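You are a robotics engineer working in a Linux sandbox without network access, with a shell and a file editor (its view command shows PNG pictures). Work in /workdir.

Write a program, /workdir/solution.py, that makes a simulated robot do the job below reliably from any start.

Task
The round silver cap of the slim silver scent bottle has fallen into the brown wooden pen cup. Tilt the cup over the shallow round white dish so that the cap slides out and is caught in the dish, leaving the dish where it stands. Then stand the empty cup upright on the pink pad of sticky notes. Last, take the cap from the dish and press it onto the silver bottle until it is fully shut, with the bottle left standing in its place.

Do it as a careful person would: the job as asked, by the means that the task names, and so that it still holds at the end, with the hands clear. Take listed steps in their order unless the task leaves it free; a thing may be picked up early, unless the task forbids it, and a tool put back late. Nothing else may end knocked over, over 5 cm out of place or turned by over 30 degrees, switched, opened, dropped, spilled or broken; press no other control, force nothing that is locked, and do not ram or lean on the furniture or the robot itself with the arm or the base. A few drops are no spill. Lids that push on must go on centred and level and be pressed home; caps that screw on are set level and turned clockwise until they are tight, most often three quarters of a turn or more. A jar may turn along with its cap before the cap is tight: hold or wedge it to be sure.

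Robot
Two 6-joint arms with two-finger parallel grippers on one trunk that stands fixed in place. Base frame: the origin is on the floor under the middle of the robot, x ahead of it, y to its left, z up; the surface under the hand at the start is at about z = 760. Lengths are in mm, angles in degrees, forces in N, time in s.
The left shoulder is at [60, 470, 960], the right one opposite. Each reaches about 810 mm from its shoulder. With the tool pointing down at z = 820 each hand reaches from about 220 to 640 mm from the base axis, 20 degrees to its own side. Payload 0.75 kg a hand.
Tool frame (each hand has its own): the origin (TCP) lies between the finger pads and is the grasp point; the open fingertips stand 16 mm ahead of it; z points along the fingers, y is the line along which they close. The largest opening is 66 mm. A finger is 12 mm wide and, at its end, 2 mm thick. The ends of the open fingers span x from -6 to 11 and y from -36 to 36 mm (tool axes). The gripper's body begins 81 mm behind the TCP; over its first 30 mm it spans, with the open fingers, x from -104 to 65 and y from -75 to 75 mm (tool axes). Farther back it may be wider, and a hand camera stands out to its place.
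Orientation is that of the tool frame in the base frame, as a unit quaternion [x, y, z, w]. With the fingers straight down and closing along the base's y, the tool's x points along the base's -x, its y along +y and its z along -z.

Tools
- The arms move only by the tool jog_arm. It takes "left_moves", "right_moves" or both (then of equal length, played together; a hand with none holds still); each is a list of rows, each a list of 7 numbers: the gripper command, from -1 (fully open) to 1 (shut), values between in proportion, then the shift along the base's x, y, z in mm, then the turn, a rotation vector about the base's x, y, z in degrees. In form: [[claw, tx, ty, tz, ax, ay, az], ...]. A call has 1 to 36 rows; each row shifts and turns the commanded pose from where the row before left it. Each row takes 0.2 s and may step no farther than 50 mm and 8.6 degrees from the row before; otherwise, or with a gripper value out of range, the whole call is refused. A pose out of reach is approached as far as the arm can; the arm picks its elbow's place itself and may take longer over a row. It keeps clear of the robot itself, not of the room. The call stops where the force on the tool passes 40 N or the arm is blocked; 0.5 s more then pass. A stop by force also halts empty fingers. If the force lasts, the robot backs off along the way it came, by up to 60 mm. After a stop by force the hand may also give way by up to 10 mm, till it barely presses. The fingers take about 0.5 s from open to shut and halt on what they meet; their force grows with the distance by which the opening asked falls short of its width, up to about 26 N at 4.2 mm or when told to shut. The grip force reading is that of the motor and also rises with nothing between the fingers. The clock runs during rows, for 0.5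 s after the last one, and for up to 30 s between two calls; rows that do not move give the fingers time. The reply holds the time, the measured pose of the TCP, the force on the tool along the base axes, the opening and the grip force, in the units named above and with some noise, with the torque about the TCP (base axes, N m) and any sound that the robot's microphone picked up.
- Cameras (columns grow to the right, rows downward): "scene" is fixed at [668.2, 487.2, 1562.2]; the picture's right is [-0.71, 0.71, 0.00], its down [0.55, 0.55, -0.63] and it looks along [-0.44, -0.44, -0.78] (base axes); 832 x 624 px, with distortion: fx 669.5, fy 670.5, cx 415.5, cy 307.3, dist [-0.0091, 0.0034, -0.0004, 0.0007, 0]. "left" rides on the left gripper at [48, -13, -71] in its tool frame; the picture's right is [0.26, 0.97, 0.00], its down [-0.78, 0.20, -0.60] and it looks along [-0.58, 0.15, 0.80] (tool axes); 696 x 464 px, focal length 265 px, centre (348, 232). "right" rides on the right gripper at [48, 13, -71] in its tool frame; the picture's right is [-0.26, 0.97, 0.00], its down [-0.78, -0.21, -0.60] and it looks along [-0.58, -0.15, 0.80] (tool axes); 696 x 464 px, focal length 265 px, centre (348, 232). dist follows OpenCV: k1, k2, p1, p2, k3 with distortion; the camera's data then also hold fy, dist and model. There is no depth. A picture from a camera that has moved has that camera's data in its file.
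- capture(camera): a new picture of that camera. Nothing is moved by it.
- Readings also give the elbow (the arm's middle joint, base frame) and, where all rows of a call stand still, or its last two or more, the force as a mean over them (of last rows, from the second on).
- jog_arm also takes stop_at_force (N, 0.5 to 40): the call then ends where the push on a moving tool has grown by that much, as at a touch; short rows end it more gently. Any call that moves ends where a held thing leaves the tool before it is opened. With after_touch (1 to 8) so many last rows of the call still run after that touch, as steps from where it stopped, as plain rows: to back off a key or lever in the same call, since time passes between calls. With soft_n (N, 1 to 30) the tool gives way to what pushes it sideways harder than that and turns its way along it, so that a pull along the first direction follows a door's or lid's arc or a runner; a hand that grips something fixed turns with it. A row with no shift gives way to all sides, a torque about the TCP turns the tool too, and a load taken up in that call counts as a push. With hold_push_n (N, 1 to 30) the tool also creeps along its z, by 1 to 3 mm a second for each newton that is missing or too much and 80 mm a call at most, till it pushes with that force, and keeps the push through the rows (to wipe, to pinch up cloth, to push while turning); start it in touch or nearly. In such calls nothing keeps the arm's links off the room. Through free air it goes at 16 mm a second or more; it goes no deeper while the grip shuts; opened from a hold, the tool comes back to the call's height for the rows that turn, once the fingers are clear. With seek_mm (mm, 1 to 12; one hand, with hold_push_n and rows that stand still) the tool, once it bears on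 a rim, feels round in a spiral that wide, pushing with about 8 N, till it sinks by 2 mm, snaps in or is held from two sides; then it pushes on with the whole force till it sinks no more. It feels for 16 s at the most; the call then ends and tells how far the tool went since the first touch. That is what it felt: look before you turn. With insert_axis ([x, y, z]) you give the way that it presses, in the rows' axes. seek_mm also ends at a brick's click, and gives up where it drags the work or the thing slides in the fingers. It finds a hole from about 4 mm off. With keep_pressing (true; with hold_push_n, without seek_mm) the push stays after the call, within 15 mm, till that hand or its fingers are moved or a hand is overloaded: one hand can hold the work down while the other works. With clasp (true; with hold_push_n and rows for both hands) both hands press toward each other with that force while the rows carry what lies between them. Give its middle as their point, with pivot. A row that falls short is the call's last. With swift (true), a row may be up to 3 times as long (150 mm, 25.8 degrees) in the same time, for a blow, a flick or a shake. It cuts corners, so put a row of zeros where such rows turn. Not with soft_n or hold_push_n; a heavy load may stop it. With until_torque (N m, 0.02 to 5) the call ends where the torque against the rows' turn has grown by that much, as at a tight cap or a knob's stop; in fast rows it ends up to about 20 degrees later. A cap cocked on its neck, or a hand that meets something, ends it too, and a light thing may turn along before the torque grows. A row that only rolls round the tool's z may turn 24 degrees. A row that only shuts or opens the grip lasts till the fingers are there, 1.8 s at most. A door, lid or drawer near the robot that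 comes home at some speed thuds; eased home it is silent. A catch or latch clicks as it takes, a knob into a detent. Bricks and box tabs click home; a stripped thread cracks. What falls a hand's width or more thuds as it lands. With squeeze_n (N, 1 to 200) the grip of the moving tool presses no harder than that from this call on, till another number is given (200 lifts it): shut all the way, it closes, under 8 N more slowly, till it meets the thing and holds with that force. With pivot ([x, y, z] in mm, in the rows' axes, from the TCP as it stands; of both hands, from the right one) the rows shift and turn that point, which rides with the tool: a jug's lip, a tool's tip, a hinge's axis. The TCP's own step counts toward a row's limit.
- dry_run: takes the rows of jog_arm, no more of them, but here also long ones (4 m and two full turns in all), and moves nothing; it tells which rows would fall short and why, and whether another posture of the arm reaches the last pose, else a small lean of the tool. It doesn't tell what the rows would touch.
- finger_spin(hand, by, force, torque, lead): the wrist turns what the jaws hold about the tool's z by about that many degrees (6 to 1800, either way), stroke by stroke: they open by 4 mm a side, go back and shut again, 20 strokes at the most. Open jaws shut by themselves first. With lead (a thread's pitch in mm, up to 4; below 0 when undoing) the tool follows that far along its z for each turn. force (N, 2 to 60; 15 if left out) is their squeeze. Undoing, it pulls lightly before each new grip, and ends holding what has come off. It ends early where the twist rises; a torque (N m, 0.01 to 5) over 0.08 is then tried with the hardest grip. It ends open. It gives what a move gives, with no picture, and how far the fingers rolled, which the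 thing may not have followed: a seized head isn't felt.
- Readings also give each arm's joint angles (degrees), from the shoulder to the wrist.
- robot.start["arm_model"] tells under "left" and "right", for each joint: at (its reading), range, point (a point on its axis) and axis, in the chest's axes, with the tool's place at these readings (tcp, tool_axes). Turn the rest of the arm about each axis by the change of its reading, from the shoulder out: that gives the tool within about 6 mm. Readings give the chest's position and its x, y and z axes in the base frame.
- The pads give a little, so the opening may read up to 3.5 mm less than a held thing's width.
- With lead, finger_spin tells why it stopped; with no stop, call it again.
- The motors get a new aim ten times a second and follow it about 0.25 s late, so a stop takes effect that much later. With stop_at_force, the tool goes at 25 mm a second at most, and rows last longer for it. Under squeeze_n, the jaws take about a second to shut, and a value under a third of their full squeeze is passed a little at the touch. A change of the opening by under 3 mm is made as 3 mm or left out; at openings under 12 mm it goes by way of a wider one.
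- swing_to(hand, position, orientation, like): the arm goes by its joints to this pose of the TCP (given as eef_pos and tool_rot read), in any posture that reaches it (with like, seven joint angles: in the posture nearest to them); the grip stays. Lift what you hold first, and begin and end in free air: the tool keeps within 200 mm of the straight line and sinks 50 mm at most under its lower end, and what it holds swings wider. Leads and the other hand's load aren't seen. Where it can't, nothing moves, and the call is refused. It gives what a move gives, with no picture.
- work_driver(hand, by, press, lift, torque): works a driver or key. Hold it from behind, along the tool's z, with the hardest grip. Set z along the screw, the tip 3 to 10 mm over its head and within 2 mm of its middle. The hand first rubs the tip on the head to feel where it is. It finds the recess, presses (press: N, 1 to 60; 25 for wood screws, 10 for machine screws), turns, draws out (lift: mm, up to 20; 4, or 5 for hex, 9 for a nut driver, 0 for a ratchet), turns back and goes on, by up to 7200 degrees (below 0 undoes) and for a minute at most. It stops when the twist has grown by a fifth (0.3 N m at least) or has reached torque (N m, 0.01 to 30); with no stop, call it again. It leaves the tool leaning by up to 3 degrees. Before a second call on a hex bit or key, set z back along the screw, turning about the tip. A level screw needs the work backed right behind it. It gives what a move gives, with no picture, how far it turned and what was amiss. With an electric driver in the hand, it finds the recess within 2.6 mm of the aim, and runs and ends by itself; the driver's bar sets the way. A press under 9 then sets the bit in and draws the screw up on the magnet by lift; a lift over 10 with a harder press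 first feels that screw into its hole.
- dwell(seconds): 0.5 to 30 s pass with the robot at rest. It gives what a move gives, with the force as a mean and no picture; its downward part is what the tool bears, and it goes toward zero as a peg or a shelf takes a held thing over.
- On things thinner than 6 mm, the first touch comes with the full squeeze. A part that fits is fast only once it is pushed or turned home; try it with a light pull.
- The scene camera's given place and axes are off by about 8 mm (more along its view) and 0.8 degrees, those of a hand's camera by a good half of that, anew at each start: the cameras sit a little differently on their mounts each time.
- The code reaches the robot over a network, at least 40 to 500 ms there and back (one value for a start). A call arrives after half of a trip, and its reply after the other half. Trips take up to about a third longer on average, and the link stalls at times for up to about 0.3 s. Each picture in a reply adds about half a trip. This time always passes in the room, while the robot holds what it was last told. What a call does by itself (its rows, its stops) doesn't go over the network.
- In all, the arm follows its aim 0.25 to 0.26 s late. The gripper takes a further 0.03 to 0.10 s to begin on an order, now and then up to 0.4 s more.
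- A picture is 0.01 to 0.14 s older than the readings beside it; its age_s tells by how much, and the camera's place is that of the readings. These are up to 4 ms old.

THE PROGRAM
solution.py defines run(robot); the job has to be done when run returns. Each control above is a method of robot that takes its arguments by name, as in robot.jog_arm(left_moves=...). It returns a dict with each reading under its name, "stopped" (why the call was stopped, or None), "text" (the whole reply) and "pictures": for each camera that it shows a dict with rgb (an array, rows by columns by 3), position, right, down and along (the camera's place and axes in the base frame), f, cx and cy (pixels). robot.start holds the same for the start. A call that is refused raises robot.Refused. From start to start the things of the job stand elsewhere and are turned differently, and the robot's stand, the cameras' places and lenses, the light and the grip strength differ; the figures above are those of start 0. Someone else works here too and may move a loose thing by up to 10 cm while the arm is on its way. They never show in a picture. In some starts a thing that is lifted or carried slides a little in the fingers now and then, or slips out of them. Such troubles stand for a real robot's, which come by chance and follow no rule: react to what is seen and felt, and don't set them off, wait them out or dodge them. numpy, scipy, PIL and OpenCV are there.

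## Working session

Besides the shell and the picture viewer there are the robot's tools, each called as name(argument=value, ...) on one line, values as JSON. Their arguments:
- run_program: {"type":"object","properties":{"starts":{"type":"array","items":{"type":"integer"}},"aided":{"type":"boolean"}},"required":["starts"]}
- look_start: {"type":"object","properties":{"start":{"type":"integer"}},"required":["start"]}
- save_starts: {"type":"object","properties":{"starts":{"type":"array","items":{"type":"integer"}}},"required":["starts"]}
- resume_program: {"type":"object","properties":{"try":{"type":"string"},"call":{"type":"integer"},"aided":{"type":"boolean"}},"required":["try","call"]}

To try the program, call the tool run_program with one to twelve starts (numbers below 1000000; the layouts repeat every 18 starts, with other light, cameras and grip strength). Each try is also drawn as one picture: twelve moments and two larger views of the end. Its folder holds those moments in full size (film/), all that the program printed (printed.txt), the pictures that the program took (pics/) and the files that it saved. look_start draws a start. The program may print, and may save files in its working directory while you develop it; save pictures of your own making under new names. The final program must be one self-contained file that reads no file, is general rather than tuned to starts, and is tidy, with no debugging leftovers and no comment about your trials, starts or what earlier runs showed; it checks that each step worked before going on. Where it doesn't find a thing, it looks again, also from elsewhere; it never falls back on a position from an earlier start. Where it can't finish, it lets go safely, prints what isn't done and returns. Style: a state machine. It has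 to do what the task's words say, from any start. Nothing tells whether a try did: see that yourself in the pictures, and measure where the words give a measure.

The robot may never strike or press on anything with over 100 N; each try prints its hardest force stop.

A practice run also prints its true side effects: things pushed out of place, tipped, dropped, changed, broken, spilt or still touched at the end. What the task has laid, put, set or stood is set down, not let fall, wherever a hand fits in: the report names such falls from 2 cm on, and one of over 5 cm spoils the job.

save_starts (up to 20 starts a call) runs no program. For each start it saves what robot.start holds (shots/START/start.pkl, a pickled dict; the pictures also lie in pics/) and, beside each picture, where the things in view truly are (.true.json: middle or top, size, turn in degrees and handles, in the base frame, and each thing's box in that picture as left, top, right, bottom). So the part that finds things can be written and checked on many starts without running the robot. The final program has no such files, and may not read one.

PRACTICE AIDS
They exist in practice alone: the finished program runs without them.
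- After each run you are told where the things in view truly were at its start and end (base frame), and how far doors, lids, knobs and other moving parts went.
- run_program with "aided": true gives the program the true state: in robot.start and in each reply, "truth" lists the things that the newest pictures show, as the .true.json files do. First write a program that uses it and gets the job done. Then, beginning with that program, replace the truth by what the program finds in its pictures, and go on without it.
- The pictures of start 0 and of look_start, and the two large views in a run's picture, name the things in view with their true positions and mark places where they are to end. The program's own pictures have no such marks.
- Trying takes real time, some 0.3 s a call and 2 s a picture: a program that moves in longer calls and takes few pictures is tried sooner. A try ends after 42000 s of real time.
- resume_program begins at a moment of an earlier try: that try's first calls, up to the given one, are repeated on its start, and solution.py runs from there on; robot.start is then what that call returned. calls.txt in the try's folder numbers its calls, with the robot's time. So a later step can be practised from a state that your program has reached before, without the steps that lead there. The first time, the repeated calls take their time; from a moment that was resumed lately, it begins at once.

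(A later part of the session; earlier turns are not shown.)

```bash
cd /workdir; cat src/a_base.py src/b_shapes.py src/c_vision.py
```

```text
"""Pour the scent bottle's cap from the pen cup into the dish, stand the cup on the
sticky notes, and press the cap onto the bottle.

Lengths are in mm and angles in degrees. A pose is a 4 x 4 matrix in the base frame.
A thing's own frame has its origin in the middle of its foot and z along its axis.
"""
import collections
import contextlib
import copy
import functools
import itertools
import math
import re

import cv2
import numpy as np
from scipy.spatial.transform import Rotation

TABLE = 760.0
UP = np.array([0.0, 0.0, 1.0])


# ---------------------------------------------------------------- rigid motions

def turn(vector):
    return cv2.Rodrigues(np.radians(np.asarray(vector, float)))[0]


def turn_vector(rotation):
    return Rotation.from_matrix(rotation).as_rotvec(degrees=True)


def about_y(angle):
    c, s = math.cos(math.radians(angle)), math.sin(math.radians(angle))
    return np.array([[c, 0, s], [0, 1, 0], [-s, 0, c]])


def about_z(angle):
    c, s = math.cos(math.radians(angle)), math.sin(math.radians(angle))
    return np.array([[c, -s, 0], [s, c, 0], [0, 0, 1]])


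def aim(heading, pitch, roll=0.0):
    """Axes whose z has this heading and points down by pitch."""
    return about_z(heading) @ about_y(90 + pitch) @ about_z(roll)


def pose(place=(0, 0, 0), axes=None):
    result = np.eye(4)
    result[:3, 3] = place
    if axes is not None:
        result[:3, :3] = axes
    return result


def inverse(frame):
    return pose(-frame[:3, 3] @ frame[:3, :3], frame[:3, :3].T)


def carry(frame, points):
    return np.asarray(points, float) @ frame[:3, :3].T + frame[:3, 3]


def shifted(frame, shift):
    return pose(frame[:3, 3] + shift, frame[:3, :3])


def turned(frame, rotation, pivot):
    return pose(pivot + rotation @ (frame[:3, 3] - pivot), rotation @ frame[:3, :3])


def difference(start, end):
    """The shift and the rotation vector that lead from one pose to another."""
    return end[:3, 3] - start[:3, 3], turn_vector(end[:3, :3] @ start[:3, :3].T)


def size(vector):
    return float(np.linalg.norm(vector))


def unit(vector):
    return vector / max(size(vector), 1e-9)


def wrap(angle, period=360.0):
    return (angle + period / 2) % period - period / 2


def heading_of(vector):
    return math.degrees(math.atan2(vector[1], vector[0]))


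def angle_between(a, b):
    return math.degrees(math.acos(np.clip(unit(a) @ unit(b), -1, 1)))


def align(a, b):
    """The smallest rotation that takes direction a to direction b."""
    return turn(unit(np.cross(a, b)) * angle_between(a, b))


# ---------------------------------------------------------------- shapes
# outline(eye) gives the edges seen from eye, in the thing's frame: points and tangents.

def line_points(start, end, count):
    along = (np.arange(count) + 0.5) / count
    return start + (end - start) * along[:, None], np.tile(unit(end - start), (count, 1))


def ring_points(radius, height, count, phase=0.0):
    a = phase + (np.arange(count) + 0.5) * 2 * np.pi / count
    return (np.c_[radius * np.cos(a), radius * np.sin(a), np.full(count, height)],
            np.c_[-np.sin(a), np.cos(a), np.zeros(count)])


def joined(parts):
    return tuple(np.vstack([np.zeros((0, 3)), *(part[k] for part in parts)]) for k in (0, 1))


class Shape:
    """profile lists (radius, height) from the foot up; spacing is that of outline points."""

    def __init__(self, profile, spacing):
        self.profile = np.array(profile, float)
        self.spacing = spacing
        self.height = self.profile[-1, 1]
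        self.radius = self.profile[:, 0].max()
        self.middle = UP * self.height / 2
        self.hull = np.vstack([ring_points(r, z, 12)[0] for r, z in self.profile])

    def count(self, length):
        return max(1, round(length / self.spacing))

    def wall(self, heights):
        """The radius to keep out of."""
        return np.interp(heights, self.profile[:, 1], self.profile[:, 0])

    def distance(self, points):
        """Roughly how far points lie outside the solid."""
        heights = points[..., 2]
        side = np.hypot(points[..., 0], points[..., 1]) - self.wall(heights)
        ends = np.maximum(-heights, heights - self.height)
        return np.where((side > 0) & (ends > 0), np.hypot(side, ends), np.maximum(side, ends))


class Prism(Shape):
    """A convex solid whose sides face along x and at equal steps from there."""

    def __init__(self, profile, spacing, sides, rim):
        super().__init__(profile, spacing)
        self.sides, self.rim = sides, rim
        self.corners = np.array([ring_points(r, z, sides)[0] for r, z in self.profile])
        self.hull = self.corners.reshape(-1, 3)

    def outline(self, eye):
        here, after = self.corners, np.roll(self.corners, -1, axis=1)
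        normals = np.cross(after[:-1] - here[:-1], here[1:] - here[:-1])
        facing = np.vstack([[eye[2] < 0] * self.sides, ((eye - here[:-1]) * normals).sum(2) > 0,
                            [eye[2] > self.height] * self.sides])
        edges = [(here[k, j], after[k, j]) for k, j in np.argwhere(facing[:-1] != facing[1:])]
        upright = facing[1:-1] != np.roll(facing[1:-1], 1, axis=1)
        edges += [(here[k, j], here[k + 1, j]) for k, j in np.argwhere(upright)]
        if eye[2] - self.height > 0.15 * size(eye):
            rim = ring_points(self.rim, self.height, self.sides)[0]
            edges += [(rim[j - 1], rim[j]) for j in range(self.sides) if facing[-2, j - 1]]
        return joined([line_points(a, b, self.count(size(b - a))) for a, b in edges])


class Lathe(Shape):
    """A round solid; creases are the places in the profile that show as rings."""

    def __init__(self, profile, spacing, creases, sparse_below=0.0):
        super().__init__(profile, spacing)
        self.creases, self.sparse_below = creases, sparse_below

    def wall(self, heights):
        return self.radius

    def outline(self, eye):
        reach, facing = max(math.hypot(eye[0], eye[1]), 1e-6), math.atan2(eye[1], eye[0])
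        parts = []
        for (r0, z0), (r1, z1) in zip(self.profile[:-1], self.profile[1:]):
            cosine = (r0 + (r1 - r0) / (z1 - z0) * (eye[2] - z0)) / reach
            if abs(cosine) < 1:
                thinning = 3 if z1 <= self.sparse_below else 1
                count = self.count(math.hypot(r1 - r0, z1 - z0) / thinning)
                for a in (facing - math.acos(cosine), facing + math.acos(cosine)):
                    out = np.array([math.cos(a), math.sin(a), 0])
                    parts.append(line_points(out * r0 + UP * z0, out * r1 + UP * z1, count))
        for radius, height in self.profile[self.creases]:
            thinning = 3 if height < self.sparse_below else 1
            parts.append(ring_points(radius, height, self.count(2 * np.pi * radius / thinning), facing))
        points, tangents = joined(parts)
        rays = eye - points
        rays /= np.linalg.norm(rays, axis=1)[:, None]
        steps = points[:, None] + rays[:, None] * np.geomspace(0.6, self.height, 20)[None, :, None]
        wall = np.interp(steps[..., 2], self.profile[:, 1], self.profile[:, 0], left=0, right=0)
        seen = ~(np.hypot(steps[..., 0], steps[..., 1]) < wall - 0.1).any(1)
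        return points[seen], tangents[seen]


class Bowl(Shape):
    """An open dish: its rim and, where the rim does not hide it, the edge of its floor."""

    def __init__(self, profile, spacing, floor):
        super().__init__(profile, spacing)
        self.floor = floor

    def surface(self, radii):
        return np.interp(radii, [self.floor[0] + 2, self.radius - 1], [8, self.height + 1])

    def distance(self, points):
        radii = np.hypot(points[..., 0], points[..., 1])
        above = points[..., 2] - self.surface(radii)
        side = radii - self.radius - 1
        return np.where(side > 0, np.hypot(side, np.maximum(above, 0)), above * np.interp(radii, [25, 35], [1, 0.8]))

    def outline(self, eye):
        points, tangents = ring_points(*self.floor, self.count(np.pi * self.floor[0]))
        crossing = points + (eye - points) * (self.height - self.floor[1]) / (eye[2] - self.floor[1])
        seen = (np.hypot(crossing[:, 0], crossing[:, 1]) < self.radius - 4) & (eye[2] > self.height)
        return joined([ring_points(self.radius, self.height, self.count(2 * np.pi * self.radius)),
                       (points[seen], tangents[seen])])


class Fingers:
    """The edges of both fingers near their tips, in the tool's frame."""
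    middle = np.array([3.0, 0.0, 16.0])

    def __init__(self, opening):
        half = opening / 2 - 0.1
        tip_front, tip_back = np.array([7.7, half, 16]), np.array([-2.0, half, 16])
        back, outer_tip = np.array([-16.6, half + 4, -25]), np.array([7.7, half + 2.3, 16])
        outer = np.array([14.1, half + 15.3, -15])
        edges = [(tip_front, tip_back, 0.1, 0.9, 8), (tip_back, back, 0.03, 1, 20), (outer_tip, outer, 0.04, 1, 20)]
        points, tangents = joined([line_points(a + (b - a) * s, a + (b - a) * e, n) for a, b, s, e, n in edges])
        wedge = np.array([tip_front, tip_back, outer_tip, tip_back + (back - tip_back) * 2.2,
                          outer_tip + (outer - outer_tip) * 2.2, [20, half + 3, -52]])
        mirror = np.array([1, -1, 1])
        self.edges = joined([(points, tangents), (points * mirror, tangents * mirror)])
        self.wedges = (wedge, wedge * mirror)

    def outline(self, eye):
        return self.edges


CUP = Prism([(27.8, 0), (38.4, 92.6), (29.3, 105)], 3.5, sides=6, rim=28.2)
PAD = Prism([(53.7, 0), (53.7, 10)], 4.0, sides=4, rim=53.7)
DISH = Bowl([(31, 0), (54, 23)], 4.0, floor=(30, 4))
BOTTLE = Lathe([(14.6, 0), (12.6, 8), (12.7, 23), (13.4, 39), (15.6, 60), (17.6, 75.4), (15.75, 92.7), (6.7, 102.8),
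                (6.3, 115.5), (4.0, 115.6), (4.0, 121.5)], 1.5, creases=[0, 5, 6, 7, 8, 10], sparse_below=76)
CAP = Lathe([(9.3, 0), (12.9, 5.9), (9.5, 13.7), (13.2, 21.9), (12.95, 31.3), (3.6, 39.2)], 1.5, creases=range(6))
NECK, SEAT = 116.8, 106.5
CAPPED = Lathe([*BOTTLE.profile[:8], (6.6, SEAT - 0.1), *(CAP.profile + [0, SEAT])], 1.5,
               creases=[0, 5, 6, 7, 9, 10, 11, 12, 13, 14], sparse_below=76)


# ---------------------------------------------------------------- fitting shapes to pictures

class View:
    """A picture, the pose of its camera, and the pixels that nothing known hides."""

    def __init__(self, picture, camera=None):
        if camera is None:
            axes = np.c_[picture["right"], picture["down"], picture["along"]]
            camera = pose(picture["position"], Rotation.from_matrix(axes).as_matrix())
        self.camera = camera
        self.focal = np.array([picture["f"], picture.get("fy", picture["f"])])
        self.centre = np.array([picture["cx"], picture["cy"]]) - 0.5
        self.distortion = picture.get("dist")
        self.fixed = self.distortion is not None
        self.image = cv2.GaussianBlur(np.asarray(picture["rgb"], np.float32), (0, 0), 0.8)
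        self.inside = np.pad(np.ones(np.subtract(self.image.shape[:2], 6), np.uint8), 3)
        self.free = self.inside.copy()
        dx, dy = (cv2.Sobel(self.image, cv2.CV_32F, *order) / 8 for order in ((1, 0), (0, 1)))
        self.tensor = np.dstack([(dx * dx - dy * dy).sum(2), 2 * (dx * dy).sum(2), (dx * dx + dy * dy).sum(2)])
        self.grain = 3 * float(np.percentile(self.tensor[..., 2], 35)) + 2.0
        self.fields = {}

    def white(self):
        """The colour of the table, which fills most of the strip in front of the robot."""
        strip = block((280, 520), (-250, 450), (TABLE, TABLE))
        pixels = self.pixels(strip[self.depths(strip) > 40])
        columns, rows = pixels[self.shows(pixels)].round().astype(int).T
        return np.median(self.image[rows, columns] if len(rows) > 20 else self.image.reshape(-1, 3), 0) + 2

    def glitter(self):
        """Near 1 where the picture has fine detail, as on polished metal, and near 0 where it is smooth."""
        detail = np.log(self.image + 12)
        detail -= cv2.GaussianBlur(detail, (0, 0), 2.5)
        energy = sum(cv2.Sobel(detail, cv2.CV_32F, *order) ** 2 for order in ((1, 0), (0, 1))).sum(2)
        return cv2.GaussianBlur(energy / (energy + 20 * np.percentile(energy[self.free > 0], 25)), (0, 0), 1.0)

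    def wood(self):
        """Every fourth pixel's share of all that is brown; below 0 where it is plainly not brown."""
        red, rest = self.image[::4, ::4, 0], self.image[::4, ::4, 1:].max(2)
        brown = np.clip((red - 1.35 * rest) / (0.1 * (red + rest) + 3), -1, 1)
        return brown / (np.maximum(brown, 0).sum() + 1)

    @property
    def eye(self):
        return self.camera[:3, 3]

    def depths(self, points):
        return (points - self.eye) @ self.camera[:3, 2]

    def pixels(self, points):
        local = (np.asarray(points, float) - self.eye) @ self.camera[:3, :3]
        flat = local[..., :2] / np.maximum(local[..., 2:], 2.0)
        if self.distortion is not None:
            k1, k2, p1, p2, k3 = self.distortion
            x, y = np.clip(flat[..., 0], -2, 2), np.clip(flat[..., 1], -2, 2)
            r2 = x * x + y * y
            gain = 1 + r2 * (k1 + r2 * (k2 + r2 * k3))
            flat = np.stack([x * gain + 2 * p1 * x * y + p2 * (r2 + 2 * x * x),
                             y * gain + p1 * (r2 + 2 * y * y) + 2 * p2 * x * y], -1)
        return self.centre + self.focal * flat

    def ray(self, pixel):
        return unit(self.camera[:3, :3] @ np.r_[(pixel - self.centre) / self.focal, 1])

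    def at_height(self, pixel, height):
        ray = self.ray(pixel)
        return self.eye + ray * (height - self.eye[2]) / min(ray[2], -1e-3)

    def region(self, points, stride=1):
        """The pixels within the convex hull of the points."""
        mask = np.zeros(self.free[::stride, ::stride].shape, np.uint8)
        corners = (np.clip(self.pixels(points), -8000, 8000) / stride).round().astype(np.int32)
        return cv2.fillConvexPoly(mask, cv2.convexHull(corners), 1)

    def hide(self, points, margin=3):
        self.free[cv2.dilate(self.region(points), np.ones((2 * margin + 1,) * 2, np.uint8)) > 0] = 0
        self.fields = {}

    def with_nothing_hidden(self):
        view = copy.copy(self)
        view.free, view.fields = self.inside, {}
        return view

    def shows(self, pixels):
        rows, columns = self.free.shape
        column, row = pixels[:, 0].round().clip(0, columns - 1), pixels[:, 1].round().clip(0, rows - 1)
        return self.free[row.astype(int), column.astype(int)] > 0

    def field(self, blur):
        """Edge directions as doubled angles, near unit length on clear edges of any contrast."""
        if blur not in self.fields:
            energy = cv2.GaussianBlur(self.tensor[..., 2], (0, 0), 2.0)
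            field = self.tensor[..., :2] / (0.5 * (self.tensor[..., 2] + energy) + self.grain)[..., None]
            field *= self.free[..., None]
            self.fields[blur] = cv2.GaussianBlur(field, (0, 0), blur) if blur else field
        return self.fields[blur]

    def outline(self, shape, frame):
        """The shape's edge points, their pixels, and their normals in the picture."""
        points, tangents = shape.outline(carry(inverse(frame), self.eye))
        points, tangents = carry(frame, points), tangents @ frame[:3, :3].T
        ahead = self.depths(points) > 15
        points, tangents = points[ahead], tangents[ahead]
        pixels = self.pixels(points)
        along = self.pixels(points + 0.2 * tangents) - pixels
        along /= np.linalg.norm(along, axis=1)[:, None] + 1e-9
        return points, pixels, np.c_[along[:, 1], -along[:, 0]]

    def nearest_edges(self, pixels, normals, reach):
        """How far along each normal the most likely edge lies, and a weight for it."""
        offsets = np.arange(-reach - 1, reach + 1.01, 0.5)
        lines = pixels[:, None] + normals[:, None] * offsets[None, :, None]
        sideways = np.c_[-normals[:, 1], normals[:, 0]][:, None]
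        profile = sum(cv2.remap(self.image, (lines + k * sideways).astype(np.float32), None, cv2.INTER_CUBIC,
                                borderMode=cv2.BORDER_REPLICATE) for k in (-1.3, 0, 1.3)) / 3
        slope = np.linalg.norm(profile[:, 2:] - profile[:, :-2], axis=2)
        before, here, after = slope[:, :-2], slope[:, 1:-1], slope[:, 2:]
        offsets = offsets[2:-2]
        merit = np.sqrt(here) * ((here > before) & (here >= after)) * np.exp(-1.1 * (offsets / reach) ** 2)
        best = np.arange(len(pixels)), merit.argmax(1)
        a, b, c = before[best], here[best], after[best]
        found = merit[best] > 0
        distance = offsets[best[1]] + found * 0.25 * (a - c) / np.minimum(a - 2 * b + c, -1e-6)
        return distance, found * b * b / (b * b + 4 * self.grain)

    def agreement(self, shape, frame, blur=0):
        """How well the picture's edges follow the outline (about 0 to 1), and the share in sight."""
        _, pixels, normals = self.outline(shape, frame)
        seen = self.shows(pixels)
        if seen.sum() < 12:
            return 0.0, 0.0
        sampled = cv2.remap(self.field(blur), pixels[seen][None].astype(np.float32), None, cv2.INTER_LINEAR)[0]
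        return float((sampled * doubled(normals[seen])).sum(1).mean()), float(seen.mean())


def doubled(normals):
    return np.c_[normals[:, 0] ** 2 - normals[:, 1] ** 2, 2 * normals[:, 0] * normals[:, 1]]


def sweep(view, shape, seeds, reach, keep, blur=1.5):
    """Slides each seed's outline over the picture by up to reach pixels; gives the best poses."""
    field = np.pad(view.field(blur), ((2 * reach,) * 2, (2 * reach,) * 2, (0, 0)))
    width = 2 * reach + 1
    peaks = []
    for seed in seeds:
        _, pixels, normals = view.outline(shape, seed)
        corners = pixels.round().astype(int) + reach
        inside = ((corners >= 0) & (corners + width <= field.shape[1::-1])).all(1)
        if inside.sum() < 12:
            continue
        stride = 1 + inside.sum() // 130
        corners, weights = corners[inside][::stride], doubled(normals[inside][::stride]).astype(np.float32)
        total = np.zeros((width, width), np.float32)
        for (x, y), weight in zip(corners, weights):
            total += cv2.transform(field[y:y + width, x:x + width], weight[None])
        total *= stride / len(pixels)
        middle = carry(seed, shape.middle)
        for _ in range(2):
            _, score, _, spot = cv2.minMaxLoc(total)
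            ray = view.ray(view.pixels(middle) + np.array(spot) - reach)
            peaks.append((score, shifted(seed, view.eye + ray * size(middle - view.eye) - middle)))
            cv2.circle(total, spot, 6, -1.0, -1)
    return [frame for _, frame in sorted(peaks, key=lambda peak: -peak[0])[:keep]]


class Prior:
    """Where a shape is expected, with the spreads of its place and of its lean. The place is that of
    the pivot, a point in the shape's frame, or else that of its middle."""

    def __init__(self, frame, place, tilt, pivot=None):
        self.frame, self.pivot = frame, pivot
        self.weights = np.diag(1 / np.r_[np.broadcast_to(place, 3), np.broadcast_to(tilt, 3)])

    def centre(self, shape, frame):
        return carry(frame, shape.middle if self.pivot is None else self.pivot)

    def misfit(self, shape, frame):
        """The weighted departure of a pose; a turn about the shape's own axis does not count."""
        lean = turn_vector(align(self.frame[:3, 2], frame[:3, 2]))
        return self.weights @ np.r_[self.centre(shape, frame) - self.centre(shape, self.frame), lean]


def refine(views, shape, frame, prior, reaches=(5, 4, 3, 2, 2, 1.5)):
    """Moves a pose until the shape's outline lies on the edges of all views."""
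    for reach in reaches:
        middle = prior.centre(shape, frame)
        rows, gaps, weights = [np.zeros((0, 6))], [[]], [[]]
        for view in views:
            points, pixels, normals = view.outline(shape, frame)
            seen = view.shows(pixels)
            if seen.sum() < 8:
                continue
            points, pixels, normals = points[seen], pixels[seen], normals[seen]
            gap, weight = view.nearest_edges(pixels, normals, reach)
            slope = np.stack([((view.pixels(points + step) - pixels) * normals).sum(1) * 10
                              for step in np.eye(3) / 10], 1)
            rows.append(np.c_[slope, np.radians(np.cross(points - middle, slope))])
            gaps.append(gap)
            weights.append(weight)
        rows, gaps, weights = np.vstack(rows), np.concatenate(gaps), np.concatenate(weights)
        spin = np.r_[0, 0, 0, frame[:3, 2]]
        springs = prior.weights @ (np.eye(6) - np.outer(spin, spin))
        pull = springs.T @ prior.misfit(shape, frame)
        stiffness = springs.T @ springs + np.outer(spin, spin) * (0.03 if isinstance(shape, Prism) else 100)
        step = np.zeros(6)
        for scale in (1.0, 0.5, 0.3, 0.25):
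            trust = weights / (1 + ((gaps - rows @ step) / (scale * reach)) ** 2) / (0.5 * reach) ** 2
            step = np.linalg.solve(rows.T @ (rows * trust[:, None]) + stiffness, rows.T @ (trust * gaps) - pull)
        frame = shifted(turned(frame, turn(step[3:]), middle), step[:3])
    return frame
```

```bash
cd /workdir; cat src/d_arm.py src/e_room.py
```

```text
# ---------------------------------------------------------------- the arms

class Setback(Exception):
    """A step did not go as planned."""


def block(xs, ys, zs, spacing=20.0):
    lines = [np.linspace(a, b, 1 + math.ceil(abs(b - a) / spacing)) for a, b in (xs, ys, zs)]
    return np.array(list(itertools.product(*lines)))


def straight(start, end, pace=15.0):
    """Poses along a straight move, without the first; pace is the mm from one to the next."""
    shift, spin = difference(start, end)
    count = max(1, math.ceil(max(size(shift), 4 * size(spin)) / pace))
    return [pose(start[:3, 3] + shift * k / count, turn(spin * k / count) @ start[:3, :3])
            for k in range(1, count + 1)]


def blend(start, end, pace=2.5):
    """Postures along an even move of all joints, without the first."""
    count = max(1, math.ceil(np.abs((end - start) * [1, 1, 1, 0.4, 0.6, 0.4]).max() / pace))
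    return [start + (end - start) * k / count for k in range(1, count + 1)]


class Chain:
    """An arm's geometry. A posture is: waist, shoulder, elbow, forearm roll, wrist, tool roll.
    The elbow stays well bent, because near full stretch its friction reads as a large force."""
    UPPER, FOREARM, HAND, CROOK = 305.94, 300.0, 200.0, 11.31
    LOW = np.array([-170, -99, 44, -168, -100, -168])
    HIGH = np.array([170, 65, 170, 168, 120, 168])

    def __init__(self, name):
        self.name, self.sign = name, -1 if name == "left" else 1
        self.shoulder = np.array([60.0, -470.0 * self.sign, 960.0])
        self.blocks = [block((-31, 31), (-68, 68), (-105, -72)), block((-104, -50), (-23, 23), (-125, -88), 12),
                       block((42, 65), (4 * self.sign, 26 * self.sign), (-90, -68)),
                       block((-25, 25), (-35, 35), (-225, -125), 25)]
        self.body = np.vstack(self.blocks)

    def links(self, posture):
        """The elbow, the wrist and the tool's pose."""
        waist = about_z(self.sign * posture[0])
        forearm = waist @ about_y(posture[1] + posture[2])
        elbow = self.shoulder + waist @ about_y(posture[1] + self.CROOK)[:, 2] * self.UPPER
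        wrist = elbow + forearm[:, 2] * self.FOREARM
        axes = forearm @ about_z(self.sign * posture[3]) @ about_y(posture[4]) @ about_z(self.sign * posture[5])
        return elbow, wrist, pose(wrist + axes[:, 2] * self.HAND, axes)

    def forward(self, posture):
        return self.links(posture)[2]

    def postures(self, frame, spare=0.0):
        """The postures that reach a pose with at least spare degrees left to every limit."""
        reach = frame[:3, 3] - frame[:3, 2] * self.HAND - self.shoulder
        cosine = (reach @ reach - self.UPPER ** 2 - self.FOREARM ** 2) / (2 * self.UPPER * self.FOREARM)
        if abs(cosine) > 1:
            return []
        bend = math.acos(cosine)
        upper = math.degrees(math.atan2(math.hypot(reach[0], reach[1]), reach[2])
                             - math.atan2(self.FOREARM * math.sin(bend), self.UPPER + self.FOREARM * cosine))
        waist, bend = heading_of(reach), math.degrees(bend)
        hand = (about_z(waist) @ about_y(upper + bend)).T @ frame[:3, :3]
        wrist = math.degrees(math.acos(min(1.0, max(-1.0, hand[2, 2]))))
        roll, spin = heading_of(hand[:, 2]), heading_of((-hand[2, 0], hand[2, 1]))
        found = [np.array([self.sign * waist, upper - self.CROOK, bend + self.CROOK, self.sign * wrap(roll + flip),
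                           wrist * side, self.sign * wrap(spin + flip)]) for flip, side in ((0, 1), (180, -1))]
        return [posture for posture in found if self.leeway(posture) >= spare]

    def leeway(self, posture):
        return min((posture - self.LOW).min(), (self.HIGH - posture).min())

    def posture(self, frame, near, spare=0.0):
        return min(self.postures(frame, spare), key=lambda found: np.abs(found - near).sum(), default=None)

    def trace(self, frames, start, spare=0.0):
        """The postures along a run of poses, or None where the arm cannot follow it smoothly."""
        path = [start]
        for frame in frames:
            posture = self.posture(frame, path[-1], spare)
            if posture is None or np.abs(posture - path[-1]).max() > 50:
                return None
            path.append(posture)
        return path[1:]

    def balls(self, posture):
        """Balls that cover the forearm and the hand, with some room to spare."""
        elbow, wrist, tool = self.links(posture)
        hand = [((0, 0, -10), 50), ((0, 40, -80), 70), ((0, -40, -80), 70), ((-70, 0, -105), 60),
                ((50, 13 * self.sign, -80), 50), ((0, 0, -150), 70)]
        forearm = [(place, 70) for place in np.linspace(wrist, elbow, 5)]
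        return [(carry(tool, place), radius) for place, radius in hand] + forearm

    def radial(self, point):
        return heading_of(point - self.shoulder)


class Arm(Chain):
    """Moves an arm. Friction leaves each joint a dead band, so the commands lead the motion."""
    HALF_BAND = np.array([0.1, 1.22, 0.38, 0.1, 0.2, 0.1])
    STRAIGHT_WRIST = 8.0

    def __init__(self, rig, name):
        super().__init__(name)
        self.rig, self.claw, self.lead = rig, -1.0, np.zeros(6)
        self.mount, self.load = np.eye(4), None

    def reading(self, name):
        return self.rig.readings[f"{self.name}_{name}"]

    @property
    def tool(self):
        return pose(self.reading("eef_pos"), Rotation.from_quat(self.reading("tool_rot")).as_matrix())

    @property
    def held(self):
        return self.tool @ self.load.frame

    @property
    def opening(self):
        return self.reading("gripper_width")

    @property
    def joints(self):
        coarse = np.delete(np.array(self.reading("joint angles"), float), 2)
        fine = self.posture(self.tool, coarse, -30)
        return coarse if fine is None or np.abs(fine - coarse).max() > 4 else fine

    def parts(self):
        """Sets of points whose hulls cover the arm and what it holds."""
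        elbow, wrist, tool = self.links(self.joints)
        cube = block(*[(-40, 40)] * 3, 80)
        limbs = [np.vstack([cube + a, cube + b]) for a, b in ((self.shoulder, elbow), (elbow, wrist))]
        hand = [*self.blocks, *Fingers(self.opening).wedges, *([self.load.points] if self.load else [])]
        return limbs + [carry(tool, points) for points in hand]

    def in_band(self, lead):
        return np.clip(lead, -self.HALF_BAND, self.HALF_BAND)

    def send(self, rows, **options):
        rows = [[float(value) for value in (self.claw, *row)] for row in rows]
        return self.rig.call("jog_arm", **{self.name + "_moves": rows}, **options)

    def drive(self, path, **options):
        """Runs through postures that lie close together. Gives the reason if it was stopped."""
        here = self.joints
        frames = [self.forward(here + self.lead)]
        for before, after in zip([here, *path], path):
            self.lead = self.in_band(self.lead + 8 * (after - before))
            frames += straight(frames[-1], self.forward(after + self.lead), 30)
        rows = [np.concatenate(difference(a, b)) for a, b in zip(frames, frames[1:])]
        for first in range(0, len(rows), 36):
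            stopped = self.send(rows[first:first + 36], **options)
            if stopped:
                return stopped
        return None

    def swing(self, posture):
        frame, lead = self.forward(posture), np.sign(posture - self.joints) * self.HALF_BAND
        stopped = self.rig.call("swing_to", hand=self.name, position=frame[:3, 3].tolist(),
                                orientation=Rotation.from_matrix(frame[:3, :3]).as_quat().tolist(),
                                like=np.insert(posture, 2, 0).tolist())
        self.lead = lead
        return stopped

    def run(self, path):
        """Follows a path of postures, and swings by the joints where the wrist is nearly straight."""
        bent = [self.is_bent(before, after) for before, after in zip([self.joints, *path], path)]
        first = 0
        while first < len(path):
            end = next((k for k in range(first, len(path)) if bent[k] != bent[first]), len(path))
            if bent[first]:
                stopped = self.drive(path[first:end])
            else:
                end, stopped = self.swing_along(path, first, min(end, first + 10))
            if stopped:
                raise Setback(f"the {self.name} arm was stopped ({stopped})")
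            if size(self.tool[:3, 3] - self.forward(path[end - 1])[:3, 3]) > 45:
                raise Setback(f"the {self.name} arm fell short of its aim")
            first = end

    def swing_along(self, path, first, end):
        """Swings to the posture before end, or to one near it if that is refused."""
        for other in (end, end + 2, end + 4, end - 2, end + 7):
            if first < other <= len(path):
                with contextlib.suppress(Setback):
                    return other, self.swing(path[other - 1])
        return end, self.drive(path[first:end])

    def is_bent(self, before, after):
        return before[4] * after[4] > 0 and min(abs(before[4]), abs(after[4])) > self.STRAIGHT_WRIST

    def line(self, frame, pace=15.0):
        path = self.trace(straight(self.tool, frame, pace), self.joints, -4)
        if path is None:
            raise Setback(f"the {self.name} arm cannot make a straight move")
        return path

    def move(self, frame, pace=15.0, within=None):
        """Goes straight to a pose; with within, it then corrects until it is that near."""
        stopped = self.drive(self.line(frame, pace))
        if stopped:
            raise Setback(f"the {self.name} arm was stopped ({stopped})")
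        if within:
            self.settle(frame, within)

    def lower(self, frame):
        """Goes slowly towards a pose, and stops at a touch. Friction may hold it up early, so it tries again."""
        for force in (13, 16, 20):
            self.drive(self.line(frame, 3), stop_at_force=force)
            if self.tool[2, 3] < frame[2, 3] + 5:
                return

    def settle(self, frame, within):
        for _ in range(8):
            shift, spin = difference(self.tool, frame)
            if size(shift) < within and size(spin) < 1.2 + within / 2:
                return
            self.nudge(0.85 * shift, 0.85 * spin)

    def nudge(self, shift, spin):
        """A small step that puts place before turn, and spares the sticky shoulder if it can."""
        here = self.joints
        start, weights = self.forward(here), np.array([1, 1, 1, 0.7, 0.7, 0.7])
        slopes = np.array([np.concatenate(difference(start, self.forward(here + step))) * 100 * weights
                           for step in np.eye(6) / 100]).T
        for damping in (0.05, 1e4):
            step = np.linalg.solve(slopes.T @ slopes + np.diag([0.05, damping, 0.05, 0.05, 0.05, 0.05]),
                                   slopes.T @ (np.r_[shift, spin] * weights))
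            if abs(step[1]) > 0.3:
                break
        self.command(here + step + self.in_band(self.lead + 8 * step))

    def brace(self, frame):
        """Takes up the dead bands on the side of a coming move to a pose."""
        here = self.joints
        self.command(here + 0.9 * self.in_band(8 * (self.line(frame)[-1] - here)))

    def creep(self, shift, spin=(0, 0, 0)):
        """A small step of the command as it stands."""
        tool = self.tool
        self.command(self.line(shifted(turned(tool, turn(spin), tool[:3, 3]), shift))[-1] + self.lead)

    def command(self, posture):
        """Sets the joints' commands near where they are, and notes how far the joints lag behind."""
        frames = [self.forward(self.joints + self.lead)]
        frames += straight(frames[0], self.forward(posture), 30)
        stopped = self.send([np.concatenate(difference(a, b)) for a, b in zip(frames, frames[1:])])
        self.lead = self.in_band(posture - self.joints)
        if stopped:
            raise Setback(f"the {self.name} arm was stopped in a small step")

    def grip(self, opening, **options):
        self.claw = 1 - opening / 33
        self.send([np.zeros(6)] * 3, **options)

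    def look(self):
        view = View(self.rig.picture(self.name))
        tool = self.tool
        view.camera = tool @ self.mount @ inverse(tool) @ view.camera
        for wedge in Fingers(self.opening).wedges:
            view.hide(carry(tool, wedge))
        return view

    def calibrate(self):
        """Finds how the camera sits on its mount from where it shows the fingers."""
        view, tool, fingers = View(self.rig.picture(self.name)), self.tool, Fingers(self.opening)
        seeds = [shifted(tool, depth * unit(tool[:3, 3] - view.eye)) for depth in range(-9, 10, 3)]
        fits = [refine([view], fingers, seed, Prior(tool, 5, 0.5)) for seed in sweep(view, fingers, seeds, 35, 3)]
        best = max(fits, key=lambda fit: view.agreement(fingers, fit)[0])
        self.mount = inverse(best) @ tool
        note("mount", view.agreement(fingers, best)[0], self.mount[:3, 3])


class Rig:
    """The robot and its latest readings."""

    def __init__(self, robot):
        self.robot, self.readings, self.sounds = robot, robot.start, []
        self.arms = [Arm(self, "left"), Arm(self, "right")]

    def other(self, arm):
        return self.arms[arm is self.arms[0]]

    def ask(self, control, **arguments):
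        try:
            reply = getattr(self.robot, control)(**arguments)
        except self.robot.Refused as refusal:
            raise Setback(f"{control} was refused ({refusal})") from refusal
        self.sounds += re.findall(r"heard: *(.*)", reply["text"])
        return reply

    def call(self, control, **arguments):
        """Moves the robot. Gives the reason if it was stopped."""
        self.readings = self.ask(control, **arguments)
        return self.readings["stopped"]

    def heard(self, sound):
        return any(sound in each for each in self.sounds)

    def picture(self, camera):
        return self.ask("capture", camera=camera)["pictures"][camera]


# ---------------------------------------------------------------- keeping clear

def finger_corners(opening):
    """Sets of points on both fingers in the tool's frame, each with the room that it needs."""
    depths = np.array([16, 8, 0, -8, -16, -27, -38, -50, -70])
    sides = np.interp(depths, [-70, -25, 16], [-28, -17, -3]), np.interp(depths, [-70, -15, 16], [28, 14.5, 8.5])
    faces = np.interp(depths, [-70, -25, -10], [6, 4, 0]), np.interp(depths, [-50, -15, 16], [30, 15.5, 2.5])
    points = np.vstack([np.c_[x, sign * (opening / 2 + y), depths] for x in sides for y in faces for sign in (1, -1)])
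    needs = np.interp(points[:, 2], [-50, -15, 16], [8, 4, 1])
    return [(points[needs == need], need) for need in np.unique(needs)]


class Load:
    """A held thing, its pose in the tool's frame, and how well that fitted the last picture."""

    def __init__(self, shape, frame, fit=math.inf):
        self.shape, self.frame, self.fit = shape, frame, fit
        rings = np.linspace(0, shape.height, 2 + int(shape.height / 20))
        radii = np.interp(rings, shape.profile[:, 1], shape.profile[:, 0])
        self.points = carry(frame, np.vstack([shape.hull] + [ring_points(r, z, 12)[0] for r, z in zip(radii, rings)]))

    def differs(self, other):
        """Whether it sits so differently in the fingers that a plan made for the other does not hold."""
        shift = carry(self.frame - other.frame, self.shape.middle)
        return size(shift) > 5 or angle_between(self.frame[:3, 2], other.frame[:3, 2]) > 5


class Room:
    """What a hand has to keep clear of: the table, the robot's own deck, the things of the job,
    the unknown clutter that may stand farther off than back, and balls that cover the other arm."""
    DECK_EDGE, DECK_TOP = 195.0, 835.0
    LOW_CLUTTER, TALL_CLUTTER = 12.0, 130.0

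    def __init__(self, things, back, balls=()):
        self.things = {shape: inverse(frame) for shape, frame in things.items()}
        self.back, self.balls = back, balls

    def gaps(self, points, skip=()):
        """How near the points come to each obstacle."""
        x, z = points[..., 0], points[..., 2]
        found = {"table": z - TABLE, "deck": np.maximum(x - self.DECK_EDGE, z - self.DECK_TOP),
                 "clutter": np.maximum(self.back - x, z - TABLE - self.TALL_CLUTTER)}
        found |= {shape: shape.distance(carry(into, points))
                  for shape, into in self.things.items() if shape not in skip}
        if self.balls:
            found["arm"] = np.array([np.linalg.norm(points - place, axis=-1) - radius for place, radius in self.balls])
        return {obstacle: float(gaps.min()) for obstacle, gaps in found.items()}

    def margins(self, arm, path, opening=66.0, load=None, touching=()):
        """The room to spare from each obstacle along a path; fingers and load may meet the things in touching."""
        links = [arm.links(posture) for posture in path]
        tools = np.array([tool for _, _, tool in links])

        def placed(points):
            return points @ tools[:, :3, :3].transpose(0, 2, 1) + tools[:, None, :3, 3]

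        parts = [(np.array([np.linspace(wrist, elbow, 8) for elbow, wrist, _ in links]), 45, ())]
        parts += [(placed(points), need, touching) for points, need in finger_corners(opening)]
        parts += [(placed(load.points), 0, touching)] if load else []
        spare = {obstacle: gap - (self.LOW_CLUTTER if obstacle == "table" else 8)
                 for obstacle, gap in self.gaps(placed(arm.body)).items()}
        for points, need, skip in parts:
            for obstacle, gap in self.gaps(points, skip).items():
                spare[obstacle] = min(spare[obstacle], gap - need)
        return spare

    def clearance(self, *arguments, **options):
        return min(self.margins(*arguments, **options).values())


def raised(arm, posture, lift):
    """A posture with the tool higher up, drawn in towards the shoulder as far as need be."""
    frame = arm.forward(posture)
    inward = unit((arm.shoulder - arm.links(posture)[1]) * [1, 1, 0])
    for draw in (0, 20, 50):
        found = arm.posture(shifted(frame, UP * lift + inward * draw), posture)
        if found is not None:
            return found
    return posture - [0, lift / 8, 0, 0, 0, 0]


def route(arm, room, start, goal, opening=66.0, load=None, steepest=180.0):
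    """A path through free air, over whatever is in the way, or None. It comes
    close to an obstacle only if its ends do, and leans the load by steepest at most."""
    ends = room.margins(arm, [start, goal], opening, load)
    best, best_merit = None, -math.inf
    for first, last in ((0, 0), (40, 0), (0, 40), (40, 40), (100, 0), (0, 100), (100, 40), (40, 100), (100, 100),
                        (170, 100), (100, 170), (170, 170)):
        corners = [start, *[raised(arm, p, lift) for p, lift in ((start, first), (goal, last)) if lift], goal]
        path = [posture for a, b in zip(corners, corners[1:]) for posture in blend(a, b)]
        leans = [angle_between((arm.forward(p) @ load.frame)[:3, 2], UP) for p in path] if load else [0]
        spare = room.margins(arm, path, opening, load)
        if max(leans) > max(steepest, leans[0] + 3) or any(spare[each] < min(ends[each] - 2, 6) for each in ends):
            continue
        midway = room.margins(arm, path[3:-3], opening, load) if len(path) > 6 else ends
        lack = (sum(max(0.0, min(ends[each] - 2, 35) - spare[each]) for each in ends)
                + sum(max(0.0, 35 - gap) for gap in midway.values()) * (len(path) > 6))
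        if -lack - 0.15 * len(path) > best_merit:
            best, best_merit = path, -lack - 0.15 * len(path)
            if lack < 1:
                break
    return best
```

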